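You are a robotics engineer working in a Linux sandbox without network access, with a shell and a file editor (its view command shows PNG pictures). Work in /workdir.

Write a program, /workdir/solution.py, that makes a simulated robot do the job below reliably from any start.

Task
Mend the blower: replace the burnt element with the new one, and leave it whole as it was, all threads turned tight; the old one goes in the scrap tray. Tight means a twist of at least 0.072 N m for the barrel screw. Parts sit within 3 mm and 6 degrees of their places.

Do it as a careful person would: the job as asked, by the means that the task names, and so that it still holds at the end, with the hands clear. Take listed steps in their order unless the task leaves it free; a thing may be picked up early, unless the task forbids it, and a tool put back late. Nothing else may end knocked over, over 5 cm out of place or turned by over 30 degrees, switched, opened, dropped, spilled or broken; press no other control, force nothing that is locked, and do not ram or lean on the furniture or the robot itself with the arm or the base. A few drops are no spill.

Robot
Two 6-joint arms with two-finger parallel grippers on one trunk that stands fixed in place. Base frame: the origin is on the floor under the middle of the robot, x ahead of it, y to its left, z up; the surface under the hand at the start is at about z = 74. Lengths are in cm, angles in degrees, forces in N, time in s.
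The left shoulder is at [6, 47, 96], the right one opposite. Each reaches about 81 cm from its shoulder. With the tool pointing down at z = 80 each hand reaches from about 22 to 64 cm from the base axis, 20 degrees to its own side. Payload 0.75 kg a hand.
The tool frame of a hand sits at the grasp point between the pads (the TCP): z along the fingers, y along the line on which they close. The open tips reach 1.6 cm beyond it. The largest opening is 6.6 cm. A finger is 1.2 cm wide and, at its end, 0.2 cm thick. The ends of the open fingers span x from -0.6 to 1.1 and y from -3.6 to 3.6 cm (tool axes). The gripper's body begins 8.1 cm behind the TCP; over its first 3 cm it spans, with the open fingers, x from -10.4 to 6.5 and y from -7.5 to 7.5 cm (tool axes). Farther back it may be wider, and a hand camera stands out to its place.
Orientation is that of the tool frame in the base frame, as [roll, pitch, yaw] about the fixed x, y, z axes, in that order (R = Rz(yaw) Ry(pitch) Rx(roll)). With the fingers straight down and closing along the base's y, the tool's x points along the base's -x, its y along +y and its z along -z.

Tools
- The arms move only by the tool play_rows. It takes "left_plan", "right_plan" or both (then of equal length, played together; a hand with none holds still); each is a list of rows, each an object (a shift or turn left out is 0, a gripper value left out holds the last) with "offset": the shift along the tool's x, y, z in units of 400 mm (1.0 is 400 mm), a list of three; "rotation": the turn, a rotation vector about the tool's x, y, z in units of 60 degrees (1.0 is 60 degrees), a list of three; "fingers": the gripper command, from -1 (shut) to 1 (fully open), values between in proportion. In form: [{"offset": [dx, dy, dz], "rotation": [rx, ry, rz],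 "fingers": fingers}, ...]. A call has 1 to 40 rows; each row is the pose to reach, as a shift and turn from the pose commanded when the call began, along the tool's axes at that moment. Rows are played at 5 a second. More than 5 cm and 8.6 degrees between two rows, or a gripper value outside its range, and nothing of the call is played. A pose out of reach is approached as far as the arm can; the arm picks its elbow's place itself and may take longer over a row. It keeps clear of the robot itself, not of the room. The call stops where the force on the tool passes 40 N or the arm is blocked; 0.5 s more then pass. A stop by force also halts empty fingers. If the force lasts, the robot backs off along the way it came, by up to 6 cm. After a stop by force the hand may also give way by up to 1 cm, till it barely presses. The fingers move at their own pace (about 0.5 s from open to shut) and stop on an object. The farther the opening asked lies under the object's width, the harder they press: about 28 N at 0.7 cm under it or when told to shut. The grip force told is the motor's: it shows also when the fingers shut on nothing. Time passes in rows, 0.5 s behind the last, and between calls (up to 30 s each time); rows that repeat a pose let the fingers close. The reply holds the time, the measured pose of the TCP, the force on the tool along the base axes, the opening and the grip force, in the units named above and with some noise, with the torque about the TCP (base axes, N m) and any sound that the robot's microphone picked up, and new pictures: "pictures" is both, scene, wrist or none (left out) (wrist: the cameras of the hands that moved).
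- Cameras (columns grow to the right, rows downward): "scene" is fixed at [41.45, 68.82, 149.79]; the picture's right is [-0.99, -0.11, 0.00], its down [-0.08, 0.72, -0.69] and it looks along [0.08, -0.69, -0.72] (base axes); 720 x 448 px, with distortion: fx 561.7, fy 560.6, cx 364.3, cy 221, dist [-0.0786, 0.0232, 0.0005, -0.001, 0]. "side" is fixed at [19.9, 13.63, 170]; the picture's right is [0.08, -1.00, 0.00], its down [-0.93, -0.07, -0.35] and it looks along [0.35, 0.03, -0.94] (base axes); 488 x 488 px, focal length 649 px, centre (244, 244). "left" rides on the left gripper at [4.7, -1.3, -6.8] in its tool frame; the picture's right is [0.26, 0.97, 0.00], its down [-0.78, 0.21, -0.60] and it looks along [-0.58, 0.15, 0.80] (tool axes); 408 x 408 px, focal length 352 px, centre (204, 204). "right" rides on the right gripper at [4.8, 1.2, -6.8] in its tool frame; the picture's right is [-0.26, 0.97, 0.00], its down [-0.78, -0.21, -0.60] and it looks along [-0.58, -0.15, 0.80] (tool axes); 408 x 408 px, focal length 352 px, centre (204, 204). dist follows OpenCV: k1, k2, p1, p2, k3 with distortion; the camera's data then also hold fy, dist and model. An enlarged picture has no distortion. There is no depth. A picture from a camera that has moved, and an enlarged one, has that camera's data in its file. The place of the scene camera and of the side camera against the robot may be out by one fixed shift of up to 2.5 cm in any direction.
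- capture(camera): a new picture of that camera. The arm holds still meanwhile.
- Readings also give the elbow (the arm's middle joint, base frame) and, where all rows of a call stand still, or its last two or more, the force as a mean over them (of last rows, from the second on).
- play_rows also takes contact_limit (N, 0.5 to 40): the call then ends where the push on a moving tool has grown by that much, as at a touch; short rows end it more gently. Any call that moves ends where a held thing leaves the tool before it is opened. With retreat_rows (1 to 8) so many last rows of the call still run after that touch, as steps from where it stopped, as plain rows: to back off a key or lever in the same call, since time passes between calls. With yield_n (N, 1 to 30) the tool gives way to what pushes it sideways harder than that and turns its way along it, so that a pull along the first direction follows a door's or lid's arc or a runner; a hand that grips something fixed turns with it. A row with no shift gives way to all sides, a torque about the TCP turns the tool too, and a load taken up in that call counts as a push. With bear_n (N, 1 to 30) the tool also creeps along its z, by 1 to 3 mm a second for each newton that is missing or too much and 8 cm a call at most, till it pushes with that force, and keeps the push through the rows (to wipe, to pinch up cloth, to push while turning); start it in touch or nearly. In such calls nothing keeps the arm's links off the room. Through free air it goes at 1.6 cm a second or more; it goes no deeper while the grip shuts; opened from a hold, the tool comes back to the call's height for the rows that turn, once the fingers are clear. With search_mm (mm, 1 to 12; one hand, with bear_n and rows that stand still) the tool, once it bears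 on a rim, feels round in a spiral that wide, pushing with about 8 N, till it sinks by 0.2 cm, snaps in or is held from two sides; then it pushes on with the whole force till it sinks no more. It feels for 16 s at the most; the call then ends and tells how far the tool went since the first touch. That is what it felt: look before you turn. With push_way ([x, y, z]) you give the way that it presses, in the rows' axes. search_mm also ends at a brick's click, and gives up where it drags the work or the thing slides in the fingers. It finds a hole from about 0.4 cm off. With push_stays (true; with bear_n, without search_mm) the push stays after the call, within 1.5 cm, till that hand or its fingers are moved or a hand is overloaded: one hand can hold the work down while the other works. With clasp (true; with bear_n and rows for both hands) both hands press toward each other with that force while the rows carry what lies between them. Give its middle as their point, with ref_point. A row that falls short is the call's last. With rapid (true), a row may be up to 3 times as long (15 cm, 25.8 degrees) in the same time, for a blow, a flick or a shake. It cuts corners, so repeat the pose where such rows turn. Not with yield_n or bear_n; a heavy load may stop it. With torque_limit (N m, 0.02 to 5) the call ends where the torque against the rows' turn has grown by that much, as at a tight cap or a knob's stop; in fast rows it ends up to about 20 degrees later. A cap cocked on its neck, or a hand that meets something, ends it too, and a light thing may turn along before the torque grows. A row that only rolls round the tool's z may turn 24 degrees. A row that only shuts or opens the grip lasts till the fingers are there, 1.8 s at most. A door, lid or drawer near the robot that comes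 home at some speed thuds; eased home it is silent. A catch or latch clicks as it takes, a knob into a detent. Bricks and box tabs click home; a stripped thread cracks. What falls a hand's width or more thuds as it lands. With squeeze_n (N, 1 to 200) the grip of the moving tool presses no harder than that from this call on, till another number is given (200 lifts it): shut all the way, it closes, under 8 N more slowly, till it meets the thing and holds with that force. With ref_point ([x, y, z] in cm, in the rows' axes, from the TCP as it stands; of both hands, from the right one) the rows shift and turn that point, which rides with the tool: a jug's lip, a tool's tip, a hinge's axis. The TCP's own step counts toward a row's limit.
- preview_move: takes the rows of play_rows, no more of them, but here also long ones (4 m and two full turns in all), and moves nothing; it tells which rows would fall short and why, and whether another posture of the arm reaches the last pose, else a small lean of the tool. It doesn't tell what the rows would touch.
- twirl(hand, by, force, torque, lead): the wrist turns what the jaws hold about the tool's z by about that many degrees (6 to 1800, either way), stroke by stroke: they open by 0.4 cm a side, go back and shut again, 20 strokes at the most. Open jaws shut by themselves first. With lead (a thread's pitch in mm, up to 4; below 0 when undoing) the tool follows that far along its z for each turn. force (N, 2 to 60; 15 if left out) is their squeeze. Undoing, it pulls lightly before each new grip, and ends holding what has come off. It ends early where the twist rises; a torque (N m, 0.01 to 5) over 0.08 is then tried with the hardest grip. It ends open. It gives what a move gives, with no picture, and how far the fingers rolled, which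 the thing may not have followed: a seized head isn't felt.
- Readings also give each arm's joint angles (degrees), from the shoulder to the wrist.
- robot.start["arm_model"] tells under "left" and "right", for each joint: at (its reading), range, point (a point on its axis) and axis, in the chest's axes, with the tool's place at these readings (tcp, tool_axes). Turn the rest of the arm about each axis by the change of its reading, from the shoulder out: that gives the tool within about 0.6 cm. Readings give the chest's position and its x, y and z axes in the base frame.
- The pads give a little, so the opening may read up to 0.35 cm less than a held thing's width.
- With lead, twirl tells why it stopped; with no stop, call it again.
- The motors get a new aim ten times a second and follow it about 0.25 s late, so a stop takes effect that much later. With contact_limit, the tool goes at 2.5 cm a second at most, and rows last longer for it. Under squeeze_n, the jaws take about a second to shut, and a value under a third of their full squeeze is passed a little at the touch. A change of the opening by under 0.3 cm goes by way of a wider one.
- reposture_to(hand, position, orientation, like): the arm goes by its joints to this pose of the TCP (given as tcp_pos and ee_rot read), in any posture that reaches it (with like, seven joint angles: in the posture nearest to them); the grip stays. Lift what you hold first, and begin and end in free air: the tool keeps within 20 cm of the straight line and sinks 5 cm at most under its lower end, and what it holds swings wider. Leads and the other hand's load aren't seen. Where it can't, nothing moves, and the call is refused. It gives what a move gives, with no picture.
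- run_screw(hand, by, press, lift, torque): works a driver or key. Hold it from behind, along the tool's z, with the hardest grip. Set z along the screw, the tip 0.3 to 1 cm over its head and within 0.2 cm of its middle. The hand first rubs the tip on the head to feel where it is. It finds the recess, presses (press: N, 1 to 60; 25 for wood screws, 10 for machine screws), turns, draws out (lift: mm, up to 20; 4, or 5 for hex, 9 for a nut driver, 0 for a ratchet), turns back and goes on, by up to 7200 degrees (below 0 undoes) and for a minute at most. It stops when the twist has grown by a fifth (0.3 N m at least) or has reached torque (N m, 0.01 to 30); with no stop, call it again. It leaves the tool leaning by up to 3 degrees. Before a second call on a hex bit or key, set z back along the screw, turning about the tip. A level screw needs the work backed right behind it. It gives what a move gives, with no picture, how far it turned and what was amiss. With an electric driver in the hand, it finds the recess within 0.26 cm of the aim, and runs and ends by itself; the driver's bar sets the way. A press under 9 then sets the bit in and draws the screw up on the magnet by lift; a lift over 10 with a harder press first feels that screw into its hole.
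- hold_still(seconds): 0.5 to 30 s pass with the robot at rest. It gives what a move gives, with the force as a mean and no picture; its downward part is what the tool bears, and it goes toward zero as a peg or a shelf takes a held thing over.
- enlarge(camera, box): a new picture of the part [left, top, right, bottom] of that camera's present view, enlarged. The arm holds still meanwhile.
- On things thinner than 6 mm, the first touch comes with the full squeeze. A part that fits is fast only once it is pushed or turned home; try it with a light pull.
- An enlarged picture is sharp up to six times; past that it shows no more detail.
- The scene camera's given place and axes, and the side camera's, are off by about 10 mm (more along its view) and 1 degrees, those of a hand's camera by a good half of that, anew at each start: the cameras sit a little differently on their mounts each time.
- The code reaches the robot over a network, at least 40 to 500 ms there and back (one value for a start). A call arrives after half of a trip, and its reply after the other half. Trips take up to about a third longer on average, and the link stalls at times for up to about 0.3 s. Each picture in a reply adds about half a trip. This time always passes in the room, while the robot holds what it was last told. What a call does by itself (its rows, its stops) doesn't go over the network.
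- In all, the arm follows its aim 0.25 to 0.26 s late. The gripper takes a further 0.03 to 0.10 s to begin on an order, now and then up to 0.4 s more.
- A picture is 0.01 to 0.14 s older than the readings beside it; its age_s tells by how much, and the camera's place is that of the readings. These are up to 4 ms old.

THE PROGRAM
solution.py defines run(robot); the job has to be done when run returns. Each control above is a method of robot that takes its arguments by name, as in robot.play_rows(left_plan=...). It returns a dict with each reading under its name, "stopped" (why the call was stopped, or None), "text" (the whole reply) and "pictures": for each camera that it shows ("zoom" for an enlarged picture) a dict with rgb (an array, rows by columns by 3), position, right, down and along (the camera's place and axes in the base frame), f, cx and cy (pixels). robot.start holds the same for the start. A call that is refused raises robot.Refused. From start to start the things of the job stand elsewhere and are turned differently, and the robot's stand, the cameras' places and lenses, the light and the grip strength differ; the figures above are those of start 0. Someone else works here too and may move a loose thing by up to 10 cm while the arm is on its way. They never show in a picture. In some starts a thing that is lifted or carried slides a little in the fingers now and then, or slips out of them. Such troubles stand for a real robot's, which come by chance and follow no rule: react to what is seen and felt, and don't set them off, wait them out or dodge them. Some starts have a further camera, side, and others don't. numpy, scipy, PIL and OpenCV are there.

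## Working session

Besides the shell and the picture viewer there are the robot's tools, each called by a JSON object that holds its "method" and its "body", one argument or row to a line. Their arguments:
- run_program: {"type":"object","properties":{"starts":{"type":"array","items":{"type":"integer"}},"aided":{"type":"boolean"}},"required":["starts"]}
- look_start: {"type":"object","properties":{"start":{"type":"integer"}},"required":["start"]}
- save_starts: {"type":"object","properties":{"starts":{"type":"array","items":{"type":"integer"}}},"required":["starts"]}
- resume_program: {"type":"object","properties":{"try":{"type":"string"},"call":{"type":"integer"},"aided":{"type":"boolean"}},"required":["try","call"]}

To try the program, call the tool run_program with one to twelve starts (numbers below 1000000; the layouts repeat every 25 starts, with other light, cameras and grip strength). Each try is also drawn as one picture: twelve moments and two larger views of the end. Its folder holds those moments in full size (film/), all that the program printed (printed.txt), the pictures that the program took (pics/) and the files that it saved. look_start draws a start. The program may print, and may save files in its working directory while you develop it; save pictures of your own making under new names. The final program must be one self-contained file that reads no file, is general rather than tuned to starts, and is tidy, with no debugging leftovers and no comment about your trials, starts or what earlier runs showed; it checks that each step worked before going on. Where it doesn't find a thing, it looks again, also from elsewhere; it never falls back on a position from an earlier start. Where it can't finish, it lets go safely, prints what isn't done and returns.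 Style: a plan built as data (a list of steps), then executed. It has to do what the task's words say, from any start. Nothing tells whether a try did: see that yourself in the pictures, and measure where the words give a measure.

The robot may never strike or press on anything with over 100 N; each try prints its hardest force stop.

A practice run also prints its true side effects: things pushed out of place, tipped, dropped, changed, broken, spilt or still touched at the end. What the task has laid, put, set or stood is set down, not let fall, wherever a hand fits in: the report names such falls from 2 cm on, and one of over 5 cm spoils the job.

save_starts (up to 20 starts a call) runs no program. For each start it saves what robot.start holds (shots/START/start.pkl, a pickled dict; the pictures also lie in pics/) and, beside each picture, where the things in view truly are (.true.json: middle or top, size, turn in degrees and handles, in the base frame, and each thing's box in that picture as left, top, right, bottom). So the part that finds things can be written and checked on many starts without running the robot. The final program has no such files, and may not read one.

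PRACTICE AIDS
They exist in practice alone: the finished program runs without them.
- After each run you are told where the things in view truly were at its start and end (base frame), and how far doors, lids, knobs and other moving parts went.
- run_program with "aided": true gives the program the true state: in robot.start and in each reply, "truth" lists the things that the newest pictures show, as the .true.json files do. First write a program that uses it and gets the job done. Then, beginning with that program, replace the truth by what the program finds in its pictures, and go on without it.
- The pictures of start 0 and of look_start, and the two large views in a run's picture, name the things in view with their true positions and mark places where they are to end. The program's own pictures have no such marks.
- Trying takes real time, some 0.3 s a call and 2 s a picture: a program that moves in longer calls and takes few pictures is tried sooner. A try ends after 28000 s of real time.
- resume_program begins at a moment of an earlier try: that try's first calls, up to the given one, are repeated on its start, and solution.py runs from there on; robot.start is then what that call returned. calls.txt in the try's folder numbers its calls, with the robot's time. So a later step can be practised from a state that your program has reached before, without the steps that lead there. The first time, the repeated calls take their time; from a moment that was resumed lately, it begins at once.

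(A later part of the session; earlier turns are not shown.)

```bash
cd /workdir; cat dev/src/h_look.py dev/src/i_hands.py
```

```text
# ---------------------------------------------------------------- looking

def standing(name, yaws=(0,), foot=0.0):
    return [(foot + MODELS[name].middle[2], turn(Z * yaw)) for yaw in yaws]


def lying(height, yaws, rise=0.0):
    return [(height, frame(heading(yaw) + rise * Z, Z)) for yaw in yaws]


def disc(centre, radius):
    """Places all over the level round a centre."""
    steps = np.arange(-radius, radius, 0.55)
    return np.array([(centre[0] + x, centre[1] + y, 0) for x in steps for y in steps if np.hypot(x, y) < radius])


# The ways in which each thing may rest on the mat.
RESTS = {"driver": lying(1.35, range(0, 360, 9), rise=0.044), "tray": standing("tray", range(0, 180, 10)),
         "blower": standing("blower", range(0, 360, 9), PLATE_HEIGHT),
         "new element": lying(1.15, range(0, 180, 15)), "burnt element": lying(1.15, range(0, 180, 15)),
         "barrel": standing("barrel", range(0, 180, 15)), "sleeve": standing("sleeve"),
         "guard": standing("guard"), "nozzle": standing("nozzle")}
# The stack from the inside out, with the height of each part's foot over the plate.
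SEATS = {"burnt element": 0, "new element": 0, "sleeve": 0, "barrel": 0, "guard": 0, "nozzle": 6.9}
SHIFTED = vec(0.4, 0.4, 0.02, 0.1, 0.1, 4)
# The share of its edges that a thing on the mat has to show. The nozzle mirrors the mat, and shows fewer.
SHOWN_ON_MAT = collections.defaultdict(lambda: WELL_SEEN, nozzle=0.37)


class Eyes:
    """Moves the hands through free air and finds things with their cameras."""

    def __init__(self, robot):
        self.link = Link(robot)
        self.world = World(self.link)
        self.left, self.right = self.world.arms
        self.board, self.blower = self.world["board"], self.world["blower"]
        # The spot of the board at which the camera is first aimed in the search for each thing.
        self.look_first = {"blower": (0, 0), "tray": (4, -26), "driver": (-9, -24), "new element": (4, -14)}

    def travel(self, arm, p, R, about=ORIGIN):
        """Takes a point of the tool to p, round whatever is in the way."""
        R = arm.leaned(p, R, about)
        for stop in Room(self.world, arm).route(arm.reach(p - R @ about, R)):
            arm.sweep(stop)

    def stand_by(self, arm):
        spot = arm.chain.shoulder + vec(24, -0.4 * arm.chain.shoulder[1], 10)
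        if norm(arm.pose()[0] - spot) > 6:
            self.travel(arm, spot, downward(bearing(arm.chain.shoulder - spot)))

    def part_hands(self):
        """Both hands go to stand by. The left one goes first: it is the upper one where they meet."""
        self.stand_by(self.left)
        self.stand_by(self.right)

    def face(self, arm, target, distance, side=0, tilt=0):
        """Aims a hand's camera at a point: from the shoulder's side, or from so many degrees round it."""
        at, axes = self.world.mounts[arm]
        sight = at + distance * axes @ unit(vec(0, -0.2, 1))
        room = Room(self.world, arm)
        for detour in np.roll((0, 30, -30, 60, -60, 100, -100), -self.world.retries):
            R = downward(bearing(arm.chain.shoulder - target) + side + detour) @ turn(Y * tilt)
            R = arm.leaned(target, R, sight)
            p = target - R @ sight
            if arm.joints_for(p, R) is not None and min(room.clearance(p, R), room.height(p, R)) > 1.5:
                return self.travel(arm, p, R)
        raise Trouble(f"the {arm.side} camera cannot be aimed at {np.round(target)}")

    def nearer_arm(self, target):
        """The free hand that is nearer to a point; the other one is taken out of its way."""
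        free = [arm for arm in self.world.arms if self.held_by(arm) is None] or self.world.arms
        chosen = min(free, key=lambda arm: norm(arm.chain.shoulder - target))
        self.stand_by(self.other(chosen))
        return chosen

    def other(self, arm):
        return self.right if arm is self.left else self.left

    def held_by(self, arm):
        return next(iter(self.world.riders(arm)), None)

    def see(self, arm, *items, around=None, width=None):
        """Takes a picture and learns from it; returns how much of the last item was found."""
        self.view = self.world.snap(arm, around, width)
        return [self.world.observe(arm, self.view, item) for item in items if self.is_known(item)][-1]

    @staticmethod
    def is_known(item):
        return isinstance(item, Arm) or item.p is not None

    def learn_mount(self, hand):
        """The fingers, at several openings, tell how the camera sits on the hand."""
        arm = getattr(self, hand)
        if arm is self.left:
            self.stand_by(self.right)
        for side in (0, 50, -50):
            self.face(arm, vec(44, 0.3 * arm.chain.shoulder[1], TABLE_HEIGHT), 44, side)
            found = []
            for opening in (arm.OPENING, 3.2, 1.4, arm.OPENING):
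                arm.set_fingers(opening, 3)
                found.append(self.see(arm, arm))
            if min(found) > self.world.enough(0.72):
                return
            self.world.doubt(arm, MOUNT, 1)
        raise Trouble(f"the {arm.side} camera does not show its fingers clearly")

    def find_kit(self):
        world, arm = self.world, self.left
        rests = [(TABLE_HEIGHT + height, R) for height, R in RESTS["blower"]]
        for x, y, side in ((45, 16, 0), (45, 16, -50), (45, 34, 0), (45, -2, 0), (30, 16, 0), (58, 16, 0)):
            self.face(arm, vec(x, y, TABLE_HEIGHT + 4), 44, side)
            view = world.snap(arm)
            if world.find(arm, view, self.blower, rests, disc((x, y), 20), WELL_SEEN, depth=1.2):
                world.put(self.board, None, self.blower.p - PLATE_HEIGHT * Z, self.blower.R, (2, 2, 0.7, 0.1, 0.1, 3))
                world.put(self.blower, self.board, PLATE_HEIGHT * Z, UPRIGHT, (0.4, 0.4, 0.02, 0.03, 0.03, 3))
                for name, height in SEATS.items():
                    if name != "new element":
                        world.put(world[name], self.blower, height * Z, UPRIGHT, (0.04, 0.04, 0.03, 0.3, 0.3, 1))
                if all(world.observe(arm, view, thing) > 0.5 for thing in (self.blower, self.board)):
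                    return
                for thing in world.things.values():
                    thing.parent = thing.p = None
        raise Trouble("the blower is not to be seen")

    def look_over(self, spot, distance, side):
        """Looks at a spot of the mat with the nearer hand's camera; returns that arm, or None if it cannot."""
        target = self.world.place_of(self.board, spot)
        arm = self.nearer_arm(target)
        try:
            self.face(arm, target, distance, side, 15)
        except Trouble:
            return None
        self.see(arm, self.blower, self.board)
        return arm

    def seek(self, thing):
        """Searches the mat for a thing, first where it was last; a find has to show from a second side, too."""
        world, near, mistaken = self.world, self.look_first[thing.name], [(*block, 0) for block in BLOCKS]
        lookouts = [(*near[:2], 0), (*near[:2], 70), (0, 12, 0), (3, -18, -60), (-8, -22, 0), (0, 30, 0),
                    (6, 8, 80), (-8, 4, -70), (6, -32, 0)]
        thing.parent, thing.model = self.board, SKETCHES.get(thing.name, thing.model)
        room = Room(world, self.left, but=(self.board, self.right, thing, *world.riders(thing)))
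        last, needed = (thing.p, thing.R), SHOWN_ON_MAT[thing.name]
        for x, y, side in lookouts:
            arm = self.look_over(vec(x, y, 1), 38, side)
            (p, R), places = world.pose(self.board), disc((x, y), 17)
            free = ((places[:, 0] < MAT_EDGE + 1) & (room.others.query((places + Z) @ R.T + p)[0] > 1)
                    & (cKDTree(mistaken).query(places)[0] > 2.4))
            if arm and world.find(arm, self.view, thing, RESTS[thing.name], places[free], needed):
                if abs(thing.R[2, 2]) < 0.5:
                    world.loosen(thing, (0, 0, 0, 0, 0, 10), axes=thing.R)
                else:
                    world.loosen(thing, (0, 0, 0.3, 1, 1, 0))
                world.observe(arm, self.view, thing)
                middle = thing.p + thing.R @ thing.model.middle
                arm = self.look_over(middle, 30, side - 50)
                if arm and world.make_out(arm, self.view, thing, [SHIFTED / 2], thing.model.middle, needed):
                    return
                mistaken.append(middle * (1, 1, 0))
                thing.p, thing.R = last
        raise Trouble(f"the {thing.name} is not to be seen")

    def find(self, name):
        if self.world[name].p is None:
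            self.seek(self.world[name])

    def forget(self, thing):
        """Gives up what was believed of a thing, so that it is sought afresh."""
        p, R = self.world.relative(thing, self.board)
        self.look_first[thing.name] = p + R @ thing.model.middle
        thing.parent, thing.p = self.board, None

    def lose(self, thing, why):
        self.forget(thing)
        raise Trouble(f"the {thing.name} {why}")

    def check_blower(self):
        """Looks at the blower from afar, and seeks it if it is not where it was."""
        self.stand_by(self.right)
        self.face(self.left, self.world.place_of(self.blower), 34, 0, 15)
        self.world.loosen(self.blower, SHIFTED)
        if self.see(self.left, self.board, self.blower) < self.world.enough():
            self.seek(self.blower)

    def check_on(self, arm, thing, play=SHIFTED):
        """Looks at a thing that was left alone for a while, and learns where it is now."""
        self.see(arm, self.blower, self.board)
        needed = SHOWN_ON_MAT[thing.name]
        if not self.world.make_out(arm, self.view, thing, (play, 3 * play), thing.model.middle, needed):
            self.lose(thing, "is not where it was")

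    def find_pins(self, thing):
        """Learns from close by at which end of a lying element its pins are, and how they are rolled."""
        world, middle, thing.model = self.world, thing.model.middle, SKETCHES[thing.name]
        flips = [turn(X * end) @ turn(Z * roll) for end in (0, 180) for roll in range(0, 180, 12)]
        arm, scores = self.nearer_arm(world.place_of(thing, middle)), 0
        for side in (0, 60, -60, 120):
            self.face(arm, world.place_of(thing, middle), 19, side, 10)
            self.check_on(arm, thing)
            self.see(arm, thing, around=world.place_of(thing, middle), width=10)
            scores = scores + world.pin_scores(arm, self.view, thing, flips)
            worse, better = sorted(np.reshape(scores, (2, -1)).max(axis=1))
            if better > 2 * worse + 0.7:
                flip, thing.model = flips[scores.argmax()], MODELS[thing.name]
                world.put(thing, self.board, thing.p + thing.R @ (middle - flip @ middle), thing.R @ flip,
                          (0.1, 0.1, 0.05, 1, 1, 1), middle)
                world.loosen(thing, (0, 0, 0, 0, 0, 6), axes=thing.R)
                world.observe(arm, self.view, thing)
                return
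        self.lose(thing, "does not show its pins")

    def survey(self):
        """Learns from several views of the kit where the arms truly are."""
        world = self.world
        views = {self.left: ((0, -8, 34, 60, 0), (0, 10, 34, -80, 25), (0, 0, 30, 110, 15), (-4, 4, 28, 0, 20)),
                 self.right: ((0, -12, 40, 0, 0), (-6, -22, 30, 70, 20), (-2, -18, 30, -70, 5))}
        for arm in world.arms:
            found = []
            for x, y, distance, side, tilt in views[arm]:
                self.face(arm, world.place_of(self.board, vec(x, y, 4)), distance, side, tilt)
                found.append(self.see(arm, self.blower, self.board))
                for name in ("guard", "nozzle"):
                    world.observe(arm, self.view, world[name])
            self.stand_by(arm)
            if max(found) < world.enough():
                raise Trouble(f"the {arm.side} camera does not show the kit")


# ---------------------------------------------------------------- handling

# How far above its foot a thing is gripped from behind and from the side,
# the opening that the jaws then read, and how hard they squeeze.
Hold = collections.namedtuple("Hold", "behind beside width squeeze")
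HOLDS = {"nozzle": Hold(2.55, 1.3, 3.15, 200), "guard": Hold(5.0, 4.2, 4.35, 20), "barrel": Hold(6.2, 2.8, 3.2, 200),
         "sleeve": Hold(4.2, 0.9, 2.7, 22), "burnt element": Hold(3.9, 0.75, 2.15, 25),
         "new element": Hold(3.9, 0.75, 2.15, 25), "driver": Hold(12.85, 10.9, 2.4, 200)}
# The play of a thing in the jaws, as a rule and after it has slid; and the larger slides, rolls and swings.
IN_JAWS = vec(0.1, 0.04, 0.1, 0.7, 1.5, 0.7)
SLID = vec(0.5, 0.05, 0.7, 1, 9, 7)
SLIPS = list(itertools.product((0, -1.5, 1.5), (0, 30, -30, 60), (0, 18, -18, 40, -40)))
BETWEEN_HANDS = vec(0.08, 0.08, 0.08, 0, 0, 0)
# A grip on a lying thing: how far up its axis, with the camera toward its foot or its top, how the fingers
# lean along it and across it, how wide they are open, and how far their tips are to reach past its axis.
Grip = collections.namedtuple("Grip", "arm height way pitch roll opening depth")
LEAST_LEEWAY = 0.2


class Hands(Eyes):
    """Picks things up, passes them from hand to hand and sets them down.

    The left hand holds things from behind, along their axis; the right one from the side.
    """

    def __init__(self, robot):
        super().__init__(robot)
        self.taken_from = {}
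        self.failed_grips = collections.Counter()
        self.chance = np.random.default_rng(0)

    def aim(self, thing, base, p, R, point=ORIGIN):
        """What gives a held thing this pose on a base: a place, the tool's axes, and the tool's point for it."""
        at, axes = self.world.relative(base, None)
        return at + axes @ (p + R @ point), axes @ R @ thing.R.T, thing.p + thing.R @ point

    @staticmethod
    def grip_point(thing):
        """The point of a held thing's axis that is nearest to the TCP, in the thing's frame."""
        return Z * (-thing.p @ thing.R[:, 2])

    def back_off(self, arm):
        """Draws a hand back along its fingers until it is clear of everything."""
        room, (p, R) = Room(self.world, arm), arm.pose()
        for distance in range(16):
            goal = p - distance * R[:, 2]
            if min(room.clearance(goal, R), room.height(goal, R)) > 1.3:
                break
        if distance:
            arm.move(goal - 0.5 * R[:, 2], R, step=1.5)

    def close_in(self, arm, grip, look, back, aside=0):
        """Brings the open jaws to a grip from this far back, and to the camera's side; looks on the way."""
        p, R = grip()
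        self.travel(arm, p + R @ vec(aside, 0, -back), R)
        for rest in (2.5, 0):
            look(rest)
            p, R = grip()
            arm.go(p - rest * R[:, 2], R, within=0.1, step=2)
        look(None)
        arm.settle(*grip(), within=0.07)

    def shut(self, arm, thing):
        """Shuts the jaws on a thing, which from then on rides with the hand."""
< truncated lines 296-366 >
...IGIN)
        depth = min(grip.depth, FINGERTIP + (0.15 - room.height(point, axes)) / axes[2, 2])
        return point - (FINGERTIP - depth) * axes[:, 2], axes, depth

    def choose_grip(self, thing):
        """The best grip on a lying thing for which there is room: if it can be, one fit for handing it over."""
        hold, choices = HOLDS[thing.name], []
        room_for = functools.lru_cache(lambda arm, gap: Room(self.world, arm, gap, but=(thing, self.other(arm))))
        for arm, height, way, pitch, roll, (slack, depth) in itertools.product(
                self.world.arms, np.arange(hold.beside, hold.behind + 0.6, 0.92), (1, -1),
                (0, 15, -15, 30, -30), (0, 11, -11, 22, -22), ((1.6, 1.6), (0.8, 1.6), (0.8, 0.55))):
            grip = Grip(arm, height, way, pitch, roll, hold.width + slack, depth)
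            p, R, depth = self.grip_pose(room_for(arm, grip.opening), thing, grip)
            lean = angle_between(R[:, 2], -Z)
            ready = arm is self.right and way == 1 and height == hold.beside and abs(R[2, 0]) < 0.19
            if lean < 36 and depth > 0.35:
                choices.append((0.06 * lean + 4 * max(0.9 - depth, 0) - 0.5 * slack - 2 * ready
                                + 0.1 * abs(height - thing.model.top / 2) + 0.01 * (abs(pitch) + abs(roll))
                                + 3 * self.failed_grips[arm.side, height, way], grip, p, R))
        best, chosen = -np.inf, None
        for cost, grip, p, R in sorted(choices, key=lambda choice: choice[0]):
            needed = max(LEAST_LEEWAY, (best + cost) / 20)
            leeway = room_for(grip.arm, grip.opening).leeway(p, R, needed) if needed < 0.5 else 0
            if leeway > needed:
                joints = [grip.arm.joints_for(p - back * R[:, 2], R) for back in (0, 11)]
                if all(q is not None and abs(q[5]) < 165 for q in joints):
                    best, chosen = 20 * leeway - cost, grip
        if chosen is None:
            raise Trouble(f"there is no room to grip the {thing.name}")
        return chosen

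    def pick_lying(self, thing):
        """Picks a thing up from the side."""
        if thing.name == "new element":
            self.find_pins(thing)
        grip = self.choose_grip(thing)
        arm, world = grip.arm, self.world
        self.failed_grips[arm.side, grip.height, grip.way] += 1
        self.stand_by(self.other(arm))
        arm.set_fingers(grip.opening)

        def pose():
            room = Room(world, arm, but=(thing, self.other(arm)))
            p, R, _ = self.grip_pose(room, thing, grip)
            if room.leeway(p, R, 0) < 0.6 * LEAST_LEEWAY:
                raise Trouble(f"there is no room to grip the {thing.name} so")
            return p, R

        self.close_in(arm, pose, lambda rest: self.check_on(arm, thing, SHIFTED * (1 if rest else 0.2)), 11)
        rested = world.relative(thing, self.board)
        self.shut(arm, thing)
        self.failed_grips.clear()
        self.taken_from.setdefault(thing.name, rested)
        self.back_off(arm)
        self.regard(thing)

    def lowered(self, room, thing, p, R, floor):
        """The aim at which a held thing, or else a fingertip, meets the floor."""
        at, axes, about = self.aim(thing, self.board, p, R, thing.model.middle)
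        for _ in range(3):
            at = at + Z * (floor - room.height(at - axes @ about, axes))
            axes = room.arm.leaned(at, axes, about)
        return at, axes, about

    def set_down(self, thing, p, R, floor=0.0, look=()):
        """Sets a held thing down in this pose on the board; returns with the hand clear of it."""
        arm, world = thing.parent, self.world
        for height in (6, 1.5):
            at, axes, about = self.lowered(Room(world, arm), thing, p, R, floor)
            (self.travel if height > 2 else Arm.go)(arm, at + height * Z, axes, about)
            self.regard(thing)
            for other in (self.blower, self.board):
                world.observe(arm, self.view, other)
            for other in look:
                if not world.make_out(arm, self.view, other, [SHIFTED / 2], other.model.middle, 0.4):
                    self.lose(other, "is not where it was")
        room = Room(world, arm, arm.gap + 1.2)
        at, axes, about = self.lowered(room, thing, p, R, floor)
        arm.go(at + 0.5 * Z, axes, about, within=0.1, step=1)
        arm.nudge(at + 0.1 * Z, axes, about)
        arm.nudge(at - 0.25 * Z, axes, about, free=False)
        here, turned = world.relative(thing, self.board)
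        middle = here + turned @ thing.model.middle
        rested = swing(turned[:, 2], R[:, 2]) @ turned
        middle[2] = (p + R @ thing.model.middle)[2]
        self.release(thing, self.board, middle - rested @ thing.model.middle, rested, (0.2, 0.2, 0.03, 0.3, 0.3, 2))

    def free_spots(self, arm, merit):
        """Places on the mat, best first: clear of other things, and as the merit of their true place says."""
        room = Room(self.world, arm, but=self.world.arms)
        spots = np.array([(x, y, 0) for x in range(-14, 12, 2) for y in range(-36, 37, 2)], float)
        p, R = self.world.relative(self.board, None)
        places = spots @ R.T + p
        return spots[np.argsort([-merit(place, free) for place, free in zip(places, room.others.query(places + Z)[0])])]

    def either_way(self, thing, p, yaw):
        """Of two turns of the held thing on the board, half a turn apart, the one that is easier for the wrist."""
        def wrist_angle(R):
            at, axes, _ = self.aim(thing, self.board, p, R)
            return abs(wrap(bearing(axes[:, 0]) - bearing(thing.parent.chain.shoulder - at)))

        return min((turn(Z * yaw), turn(Z * (yaw + 180))), key=wrist_angle)

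    def park(self, thing):
        """Stands the thing in the left hand on a free place; the barrel on the bar, where its screws hang free."""
        if thing.name == "barrel":
            return self.set_down(thing, BAR_TOP, self.either_way(thing, BAR_TOP, 90), floor=BAR_TOP[2])
        shoulder = self.left.chain.shoulder
        spot = self.free_spots(self.left, lambda place, free: min(free, 10)
                               - 0.03 * max(abs(norm((place - shoulder)[:2]) - 41) - 6, 0) ** 2 + 0.02 * place[1])[0]
        R = self.world.relative(thing, self.board)[1]
        self.set_down(thing, spot, swing(R[:, 2], Z) @ R)

    def lay_down(self, thing, spots, floor, suits=lambda p, R: True, look=()):
        """Lays a thing that is held from the side at the first of these spots that is roomy, or else the best."""
        arm, world = thing.parent, self.world
        room = Room(world, arm, arm.gap + 1.2, but=[self.other(arm)])
        height, lying_axes = RESTS[thing.name][0]
        up, best, pose = bearing(-thing.R[2]), -np.inf, None
        for spot in spots:
            for yaw in range(0, 360, 15):
                R = turn(Z * yaw) @ lying_axes @ turn(-Z * up)
                p = spot + (floor + height) * Z - R @ thing.model.middle
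                at, axes, about = self.lowered(room, thing, p, R, floor)
                q = arm.joints_for(at - axes @ about, axes)
                slope = abs(np.degrees(np.arcsin((axes @ thing.R)[2, 2])))
                fall = at[2] - room.floor - floor - height
                if q is not None and abs(q[5]) < 150 and slope < 15 and fall < 1.7 and suits(p, R):
                    free = room.clearance(at - axes @ about, axes, 1.5)
                    merit = free - 0.002 * abs(q[5]) - 0.03 * slope - max(slope / 7 - 1, 0)
                    if free > 0.3 and merit > best:
                        best, pose = merit, (p, R)
            if best > 0.7:
                break
        if pose is None:
            raise Trouble(f"there is no place to lay the {thing.name}")
        self.set_down(thing, *pose, floor, look)

    def lay_handily(self, thing):
        """Lays a thing down where the right hand can pick it up well."""
        arm, right = thing.parent, self.right.chain.shoulder
        self.stand_by(self.other(arm))

        def merit(place, free):
            return (min(free, 5) - 0.4 * max(norm((place - right)[:2]) - 56, 0)
                    - 0.2 * max(norm((place - arm.chain.shoulder)[:2]) - 56, 0))

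        def suits(p, R):
            at, axes = self.world.relative(self.board, None)
            return angle_between(-axes @ R[:, 2], (right - at - axes @ p) * (1, 1, 0)) < 125

        self.lay_down(thing, self.free_spots(arm, merit)[:40], 0, suits)

    def meeting(self, thing):
        """The pose in which the holder offers a thing: upright, over the mat, where both hands have room."""
        world, left, right, hold = self.world, self.left, self.right, HOLDS[thing.name]
        holder, best = thing.parent, (-np.inf, None)
        rooms = {arm: Room(world, arm, but=world.arms) for arm in world.arms}
        for x, y in itertools.product((-13, -9, -5), range(-32, 1, 3)):
            spot = world.place_of(self.board, vec(x, y, 15))
            axis = unit(Z + 0.2 * heading(bearing(left.chain.shoulder - spot)))
            ahead = heading(bearing(spot - right.chain.shoulder))
            ahead = ahead - Z * (ahead @ axis) / axis[2]
            across = along(np.cross(axis, ahead), left.chain.shoulder - spot)
            poses = {right: (spot, frame(ahead, -axis)),
                     left: (spot + (hold.behind - hold.beside) * axis, frame(-axis, across))}
            ends = [(arm, p - back * R[:, 2], R) for arm, (p, R) in poses.items()
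                    for back in (0, 7 if arm is right else thing.model.top - hold.behind + 5)]
            if all(arm.joints_for(p, R) is not None for arm, p, R in ends):
                merit = (min(rooms[arm].clearance(p, R, 5) for arm, p, R in ends) + 0.03 * x
                         - 0.1 * norm(spot - left.chain.shoulder) + 1.5 * self.chance.random() * (world.retries > 0))
                best = max(best, (merit, (spot, poses[holder][1])), key=lambda choice: choice[0])
        if best[1] is None:
            raise Trouble("there is no place for the hands to meet")
        spot, R = best[1]
        return spot, R @ swing(thing.R[:, 2], -X if holder is right else -Z), thing.p + thing.R[:, 2] * hold.beside

    def offer(self, thing):
        """Holds a thing out to the other hand."""
        taker = self.other(thing.parent)
        self.stand_by(taker)
        taker.set_fingers(taker.OPENING)
        self.travel(thing.parent, *self.meeting(thing))
        self.regard(thing)

    def crosswise_grip(self, thing):
        """The other hand's grip on an offered thing: its fingers close crosswise to those that hold it."""
        (p, R), hold, across = self.world.relative(thing, None), HOLDS[thing.name], thing.parent.pose()[1][:, 1]
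        if thing.parent is self.right:
            return p + R[:, 2] * hold.behind, frame(-R[:, 2], along(across, self.left.chain.shoulder - p))
        ahead = frame(R[:, 2], along(across, p - self.right.chain.shoulder))[:, 0]
        return p + R[:, 2] * hold.beside - 0.4 * ahead, frame(ahead, -R[:, 2])

    def shows_to_taker(self, thing):
        """The other hand's camera learns where an offered thing is."""
        taker = self.other(thing.parent)
        self.see(taker, thing.parent)
        return any(self.world.make_out(taker, self.view, thing, [play], self.grip_point(thing), needed)
                   for play, needed in ((IN_JAWS + BETWEEN_HANDS, 0.5), (SLID + 2 * BETWEEN_HANDS, 0.6)))

    def sight_pins(self, thing):
        """The right camera learns how the pins of the element in the left hand are rolled."""
        world, arm = self.world, self.right
        self.offer(thing)
        p, R = self.crosswise_grip(thing)
        self.travel(arm, p - 6 * R[:, 2], R)
        self.shows_to_taker(thing)
        self.view = world.snap(arm, world.place_of(thing), 5)
        rolls = [turn(Z * roll) for roll in range(-90, 90, 10)]
        scores = world.pin_scores(arm, self.view, thing, rolls)
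        thing.R = thing.R @ rolls[scores.argmax()]
        world.loosen(thing, (0, 0, 0, 0, 0, 8), axes=thing.R)
        if scores.max() < world.enough(0.35) or world.observe(arm, self.view, thing) < world.enough():
            raise Trouble(f"the {thing.name} does not show its pins")
        self.part_hands()

    def hand_over(self, thing):
        """Passes a thing to the other hand."""
        giver, taker = thing.parent, self.other(thing.parent)
        self.offer(thing)

        def look(rest):
            if not self.shows_to_taker(thing) and rest:
                raise Trouble(f"the {taker.side} camera does not show the {thing.name}")
            if not rest:
                self.see(giver, thing, taker)

        back = thing.model.top - HOLDS[thing.name].behind + 5 if taker is self.left else 7
        self.close_in(taker, lambda: self.crosswise_grip(thing), look, back)
        self.shut(taker, thing)
        giver.set_fingers(giver.OPENING, 3)
        self.back_off(giver)
        self.regard(thing)
        self.stand_by(self.left)
        self.stand_by(giver)

    def is_held_well(self, thing):
        """Whether a thing sits in its hand as that hand is meant to hold it."""
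        hold, (x, _, _) = HOLDS[thing.name], thing.p
        if thing.parent is self.right:
            return angle_between(thing.R[:, 2], -X) < 14 and abs(self.grip_point(thing)[2] - hold.beside) < 0.5
        return (angle_between(thing.R[:, 2], -Z) < 9 and abs(self.grip_point(thing)[2] - hold.behind) < 1
                and (thing.name != "driver" or abs(x) < 0.45))

    def locate(self, thing):
        """Finds a thing that is lost. A part of the stack may have fallen onto its seat."""
        if thing.name in SEATS:
            self.check_blower()
            thing.model = MODELS[thing.name]
            self.world.put(thing, self.blower, SEATS[thing.name] * Z, UPRIGHT, (0.05, 0.05, 0.2, 1, 1, 3))
            if self.see(self.left, thing, around=self.world.place_of(thing, thing.model.middle), width=14) > 0.7:
                return
            thing.p = None
        self.seek(thing)

    def fetch(self, thing, arm):
        """Gets a thing from wherever it is: into the left hand from behind, or the right one from the side."""
        for _ in range(9):
            if thing.p is None:
                self.locate(thing)
            elif thing.parent is self.blower:
                self.pull_off(thing)
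            elif thing.parent is self.board:
                (self.pick_standing if thing.R[2, 2] > 0.9 else self.pick_lying)(thing)
            elif self.is_held_well(thing):
                if thing.parent is arm:
                    return
                self.hand_over(thing)
            elif angle_between(thing.R[:, 2], -Z) > 45:
                self.lay_handily(thing)
            elif RESTS[thing.name][0][1][2, 2] > 0.9:
                self.park(thing)
            else:
                self.hand_over(thing)
        raise Trouble(f"the {thing.name} cannot be gripped well")
```

```bash
cd /workdir; sed -n 100,150p runs/085_start203/calls.txt | cut -c1-220; cat > dev/mont.py <<'E'
import sys
from PIL import Image, ImageDraw
d,cols,size=sys.argv[1],int(sys.argv[2]),int(sys.argv[3])
names=sys.argv[4:]
rows=(len(names)+cols-1)//cols
im=Image.new('RGB',(cols*size,rows*size))
for i,n in enumerate(names):
    a=Image.open(f'/workdir/runs/{d}/pics/{n}.png').convert('RGB'); a.thumbnail((size,size)) if max(a.size)>size else None
    if max(a.size)<size: a=a.resize((size*a.size[0]//max(a.size),size*a.size[1]//max(a.size)))
    ImageDraw.Draw(a).text((4,4),n,fill=(255,255,0))
    im.paste(a,((i%cols)*size,(i//cols)*size))
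im.save('/workdir/pics/a.png')
E
python3 dev/mont.py 085_start203 4 400 112_left 114_left 119_left 120_left 122_left 134_left 136_left 137_zoom 139_left 141_left 144_left 146_left
```

```text
100 149.6 s play_rows
101 149.7 s capture
102 151.4 s play_rows
103 152.5 s play_rows
104 154.0 s hold_still
105 155.2 s play_rows
106 156.2 s play_rows
107 158.3 s play_rows
108 159.6 s play_rows
109 160.6 s play_rows
110 163.9 s play_rows
111 163.9 s capture
112 165.1 s play_rows
113 165.2 s capture
114 165.6 s enlarge
115 167.6 s play_rows
116 167.6 s capture
117 171.2 s play_rows
118 171.2 s capture
119 174.6 s play_rows
120 174.7 s capture
121 178.9 s play_rows
122 179.0 s capture
123 182.2 s play_rows
124 184.6 s play_rows
125 184.7 s capture
126 188.1 s play_rows
127 191.2 s play_rows
128 191.3 s capture
129 194.4 s play_rows
130 194.5 s capture
131 198.7 s play_rows
132 201.9 s play_rows
133 202.0 s capture
134 205.1 s play_rows
135 205.1 s capture
136 207.4 s hold_still
137 208.4 s play_rows
138 209.4 s play_rows
139 211.8 s play_rows
140 212.8 s play_rows
141 213.7 s play_rows
142 218.0 s play_rows
143 218.1 s capture
144 219.3 s play_rows
145 219.4 s capture
146 219.8 s enlarge
147 223.8 s play_rows
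148 223.8 s capture
149 227.3 s play_rows
150 227.4 s capture
```

View /workdir/pics/a.png

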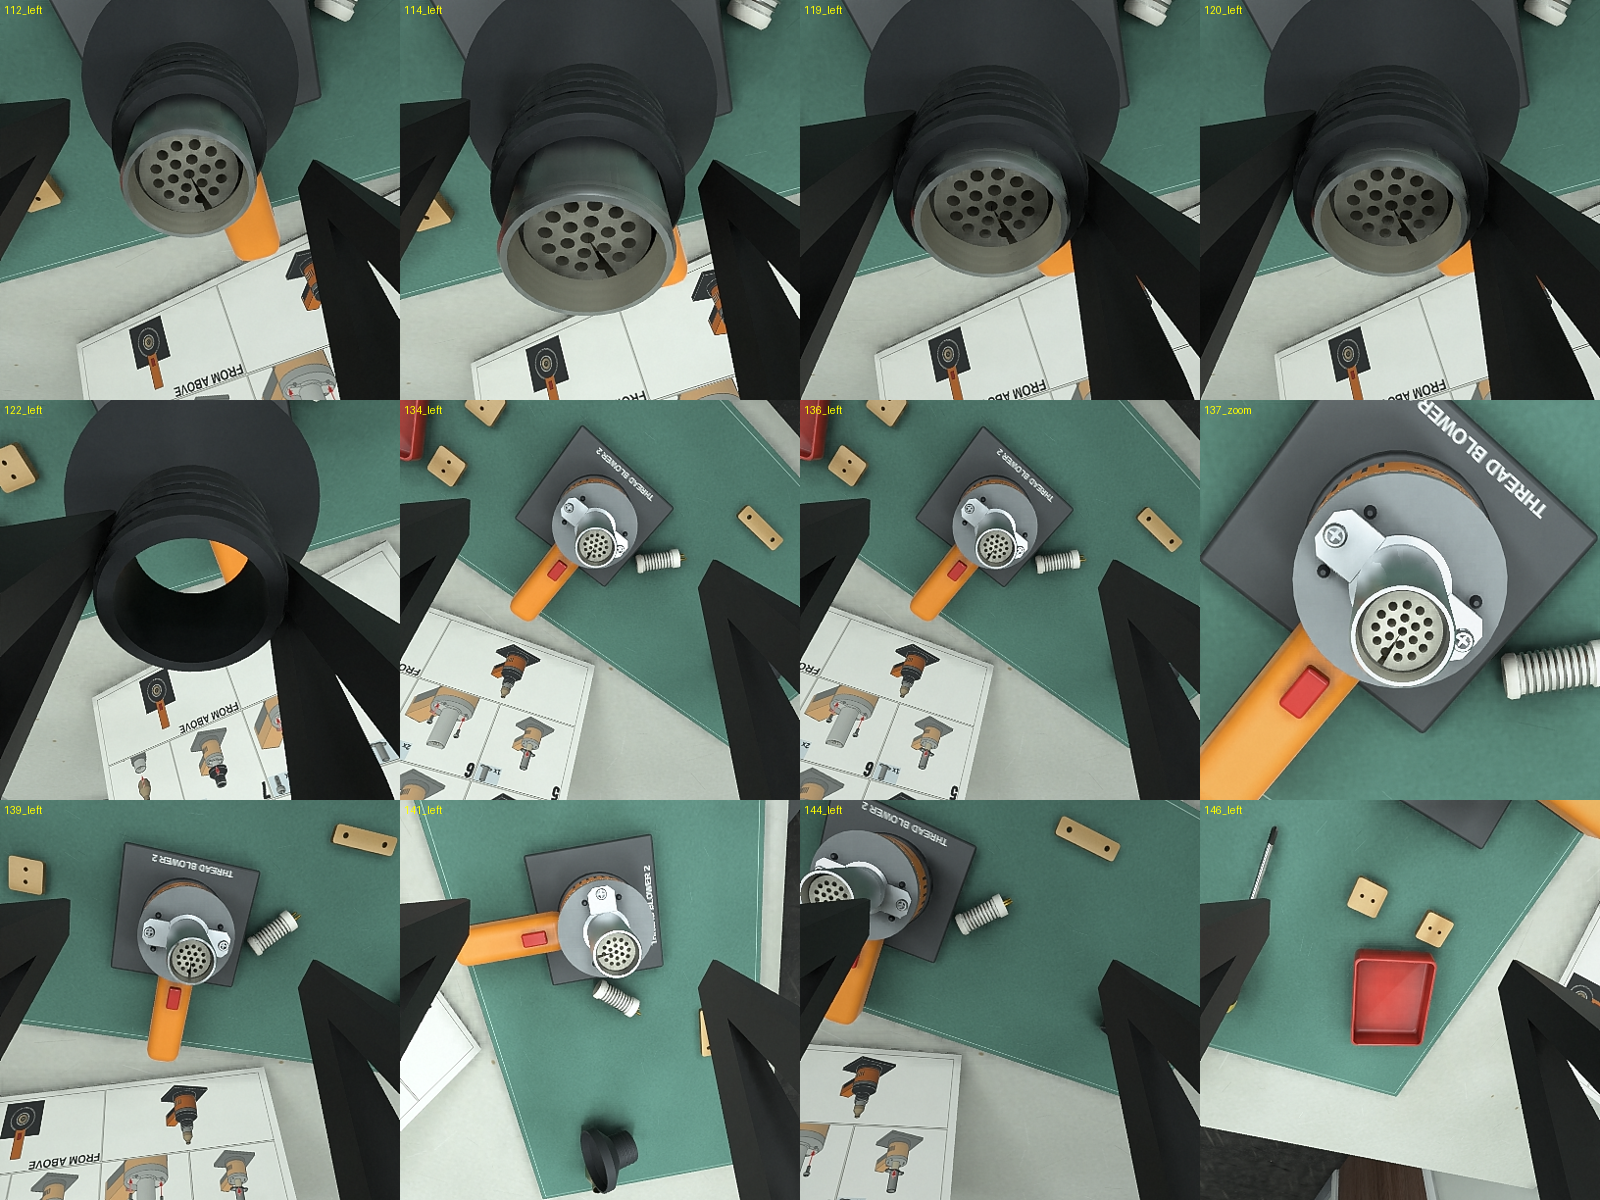

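```bash
cd /workdir; ls runs/085_start203/pics | grep png | sed -n 55,140p | tr '\n' ' '; python3 dev/mont.py 085_start203 4 400 153_left 156_left 159_left 176_left 178_left 181_left 190_left 192_left 196_left 213_left 095_left 106_left; sed -n 288,370p dev/src/i_hands.py | head -0; sed -n 64,140p dev/src/i_hands.py
```

```text
162_right.png 171_left.png 173_left.png 174_zoom.png 176_left.png 178_left.png 181_left.png 183_left.png 186_right.png 190_left.png 192_left.png 196_left.png 199_right.png 208_left.png 210_left.png 211_zoom.png 213_left.png 215_left.png 218_left.png 220_left.png 223_right.png 227_left.png 229_left.png 232_left.png 234_right.png 243_left.png 245_left.png 246_zoom.png 249_left.png 251_left.png 253_left.png 255_left.png 259_right.png 262_left.png 264_left.png 267_left.png 271_right.png 279_left.png 283_left.png 284_zoom.png 286_left.png 288_left.png 290_left.png 292_left.png 295_right.png 299_left.png 301_left.png 303_left.png 305_left.png 308_right.png 317_left.png 320_left.png 321_zoom.png 323_left.png 326_left.png 328_left.png 330_left.png 334_right.png 338_left.png 340_left.png 342_left.png 344_left.png 347_right.png 356_left.png 
    def shut(self, arm, thing):
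        """Shuts the jaws on a thing, which from then on rides with the hand."""
        hold = HOLDS[thing.name]
        p, R = self.world.relative(thing, arm)
        arm.set_fingers(0, 6, squeeze_n=hold.squeeze)
        if abs(arm.gap - hold.width) > 0.45:
            arm.set_fingers(hold.width + 1.5)
            raise Trouble(f"the jaws missed the {thing.name}")
        self.centre(thing, arm, p, R)

    def centre(self, thing, arm, p, R):
        """Takes a thing to ride with a hand, drawn from this pose to the middle between the jaws.

        The driver's handle is not round, so they may also roll it.
        """
        point = Z * (-p @ R[:, 2])
        centred = swing(R[:, 2], R[:, 2] * (1, 0, 1)) @ R
        self.world.put(thing, arm, (p + R @ point) * (1, 0, 1) - centred @ point, centred, IN_JAWS, point)
        if thing.name == "driver":
            self.world.loosen(thing, (0, 0, 0, 0, 0, 15), axes=thing.R)

    @staticmethod
    def is_gripped(thing):
        return thing.parent.gap > HOLDS[thing.name].width - 0.7

    def shows_in_jaws(self, thing, play=IN_JAWS):
        if not self.is_gripped(thing):
            self.lose(thing, "has left the jaws")
        self.view = self.world.snap(thing.parent)
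        return self.world.make_out(thing.parent, self.view, thing, (play, SLID), self.grip_point(thing), WELL_SEEN)

    def regard(self, thing, play=IN_JAWS):
        """Learns how a held thing sits in the jaws, even if it has slipped far."""
        arm, pivot = thing.parent, self.grip_point(thing)
        if not self.shows_in_jaws(thing, play):
            self.centre(thing, arm, thing.p, thing.R)
            if not self.world.make_out(arm, self.view, thing, [SLID], pivot, WELL_SEEN + 0.1, SLIPS):
                raise Trouble(f"the {thing.name} does not show in the jaws")

    def release(self, thing, base, p, R, spread):
        """Opens the jaws on a thing that now rests on a base, and takes the hand away."""
        arm = thing.parent
        arm.set_fingers(arm.OPENING if abs(thing.R[2, 2]) > 0.8 else arm.gap + 1.2, 3)
        self.world.put(thing, base, p, R, spread, thing.model.middle)
        self.back_off(arm)

    def grip_from_above(self, thing, look):
        """The left hand grips a standing thing."""
        arm, world, height = self.left, self.world, HOLDS[thing.name].behind
        camera = heading(bearing(arm.chain.shoulder - world.place_of(thing)) + (0, 35, -35)[world.retries % 3])
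        if thing.name == "barrel":
            camera = along(world.relative(thing, None)[1][:, 0], camera)

        def grip():
            p, R = world.relative(thing, None)
            return p + R[:, 2] * height, frame(-R[:, 2], camera)

        arm.set_fingers(arm.OPENING)
        self.close_in(arm, grip, look, thing.model.top - height + 6, 5)
        self.shut(arm, thing)

    def pick_standing(self, thing):
        self.stand_by(self.right)
        self.grip_from_above(thing, lambda rest: self.check_on(self.left, thing, SHIFTED * (1 if rest else 0.2)))
        self.back_off(self.left)
        self.regard(thing)

    def grip_pose(self, room, thing, grip):
        """The tool's pose for a grip on a lying thing, with the fingertips off the mat; and how deep they get."""
        p, R = self.world.relative(thing, None)
        point = p + R[:, 2] * grip.height
        axes = frame(R[:, 2] * R[2, 2] - Z, -grip.way * R[:, 2]) @ turn(X * grip.roll) @ turn(Y * grip.pitch)
        axes = grip.arm.leaned(point, axes, ORIGIN)
        depth = min(grip.depth, FINGERTIP + (0.15 - room.height(point, axes)) / axes[2, 2])
        return point - (FINGERTIP - depth) * axes[:, 2], axes, depth
```

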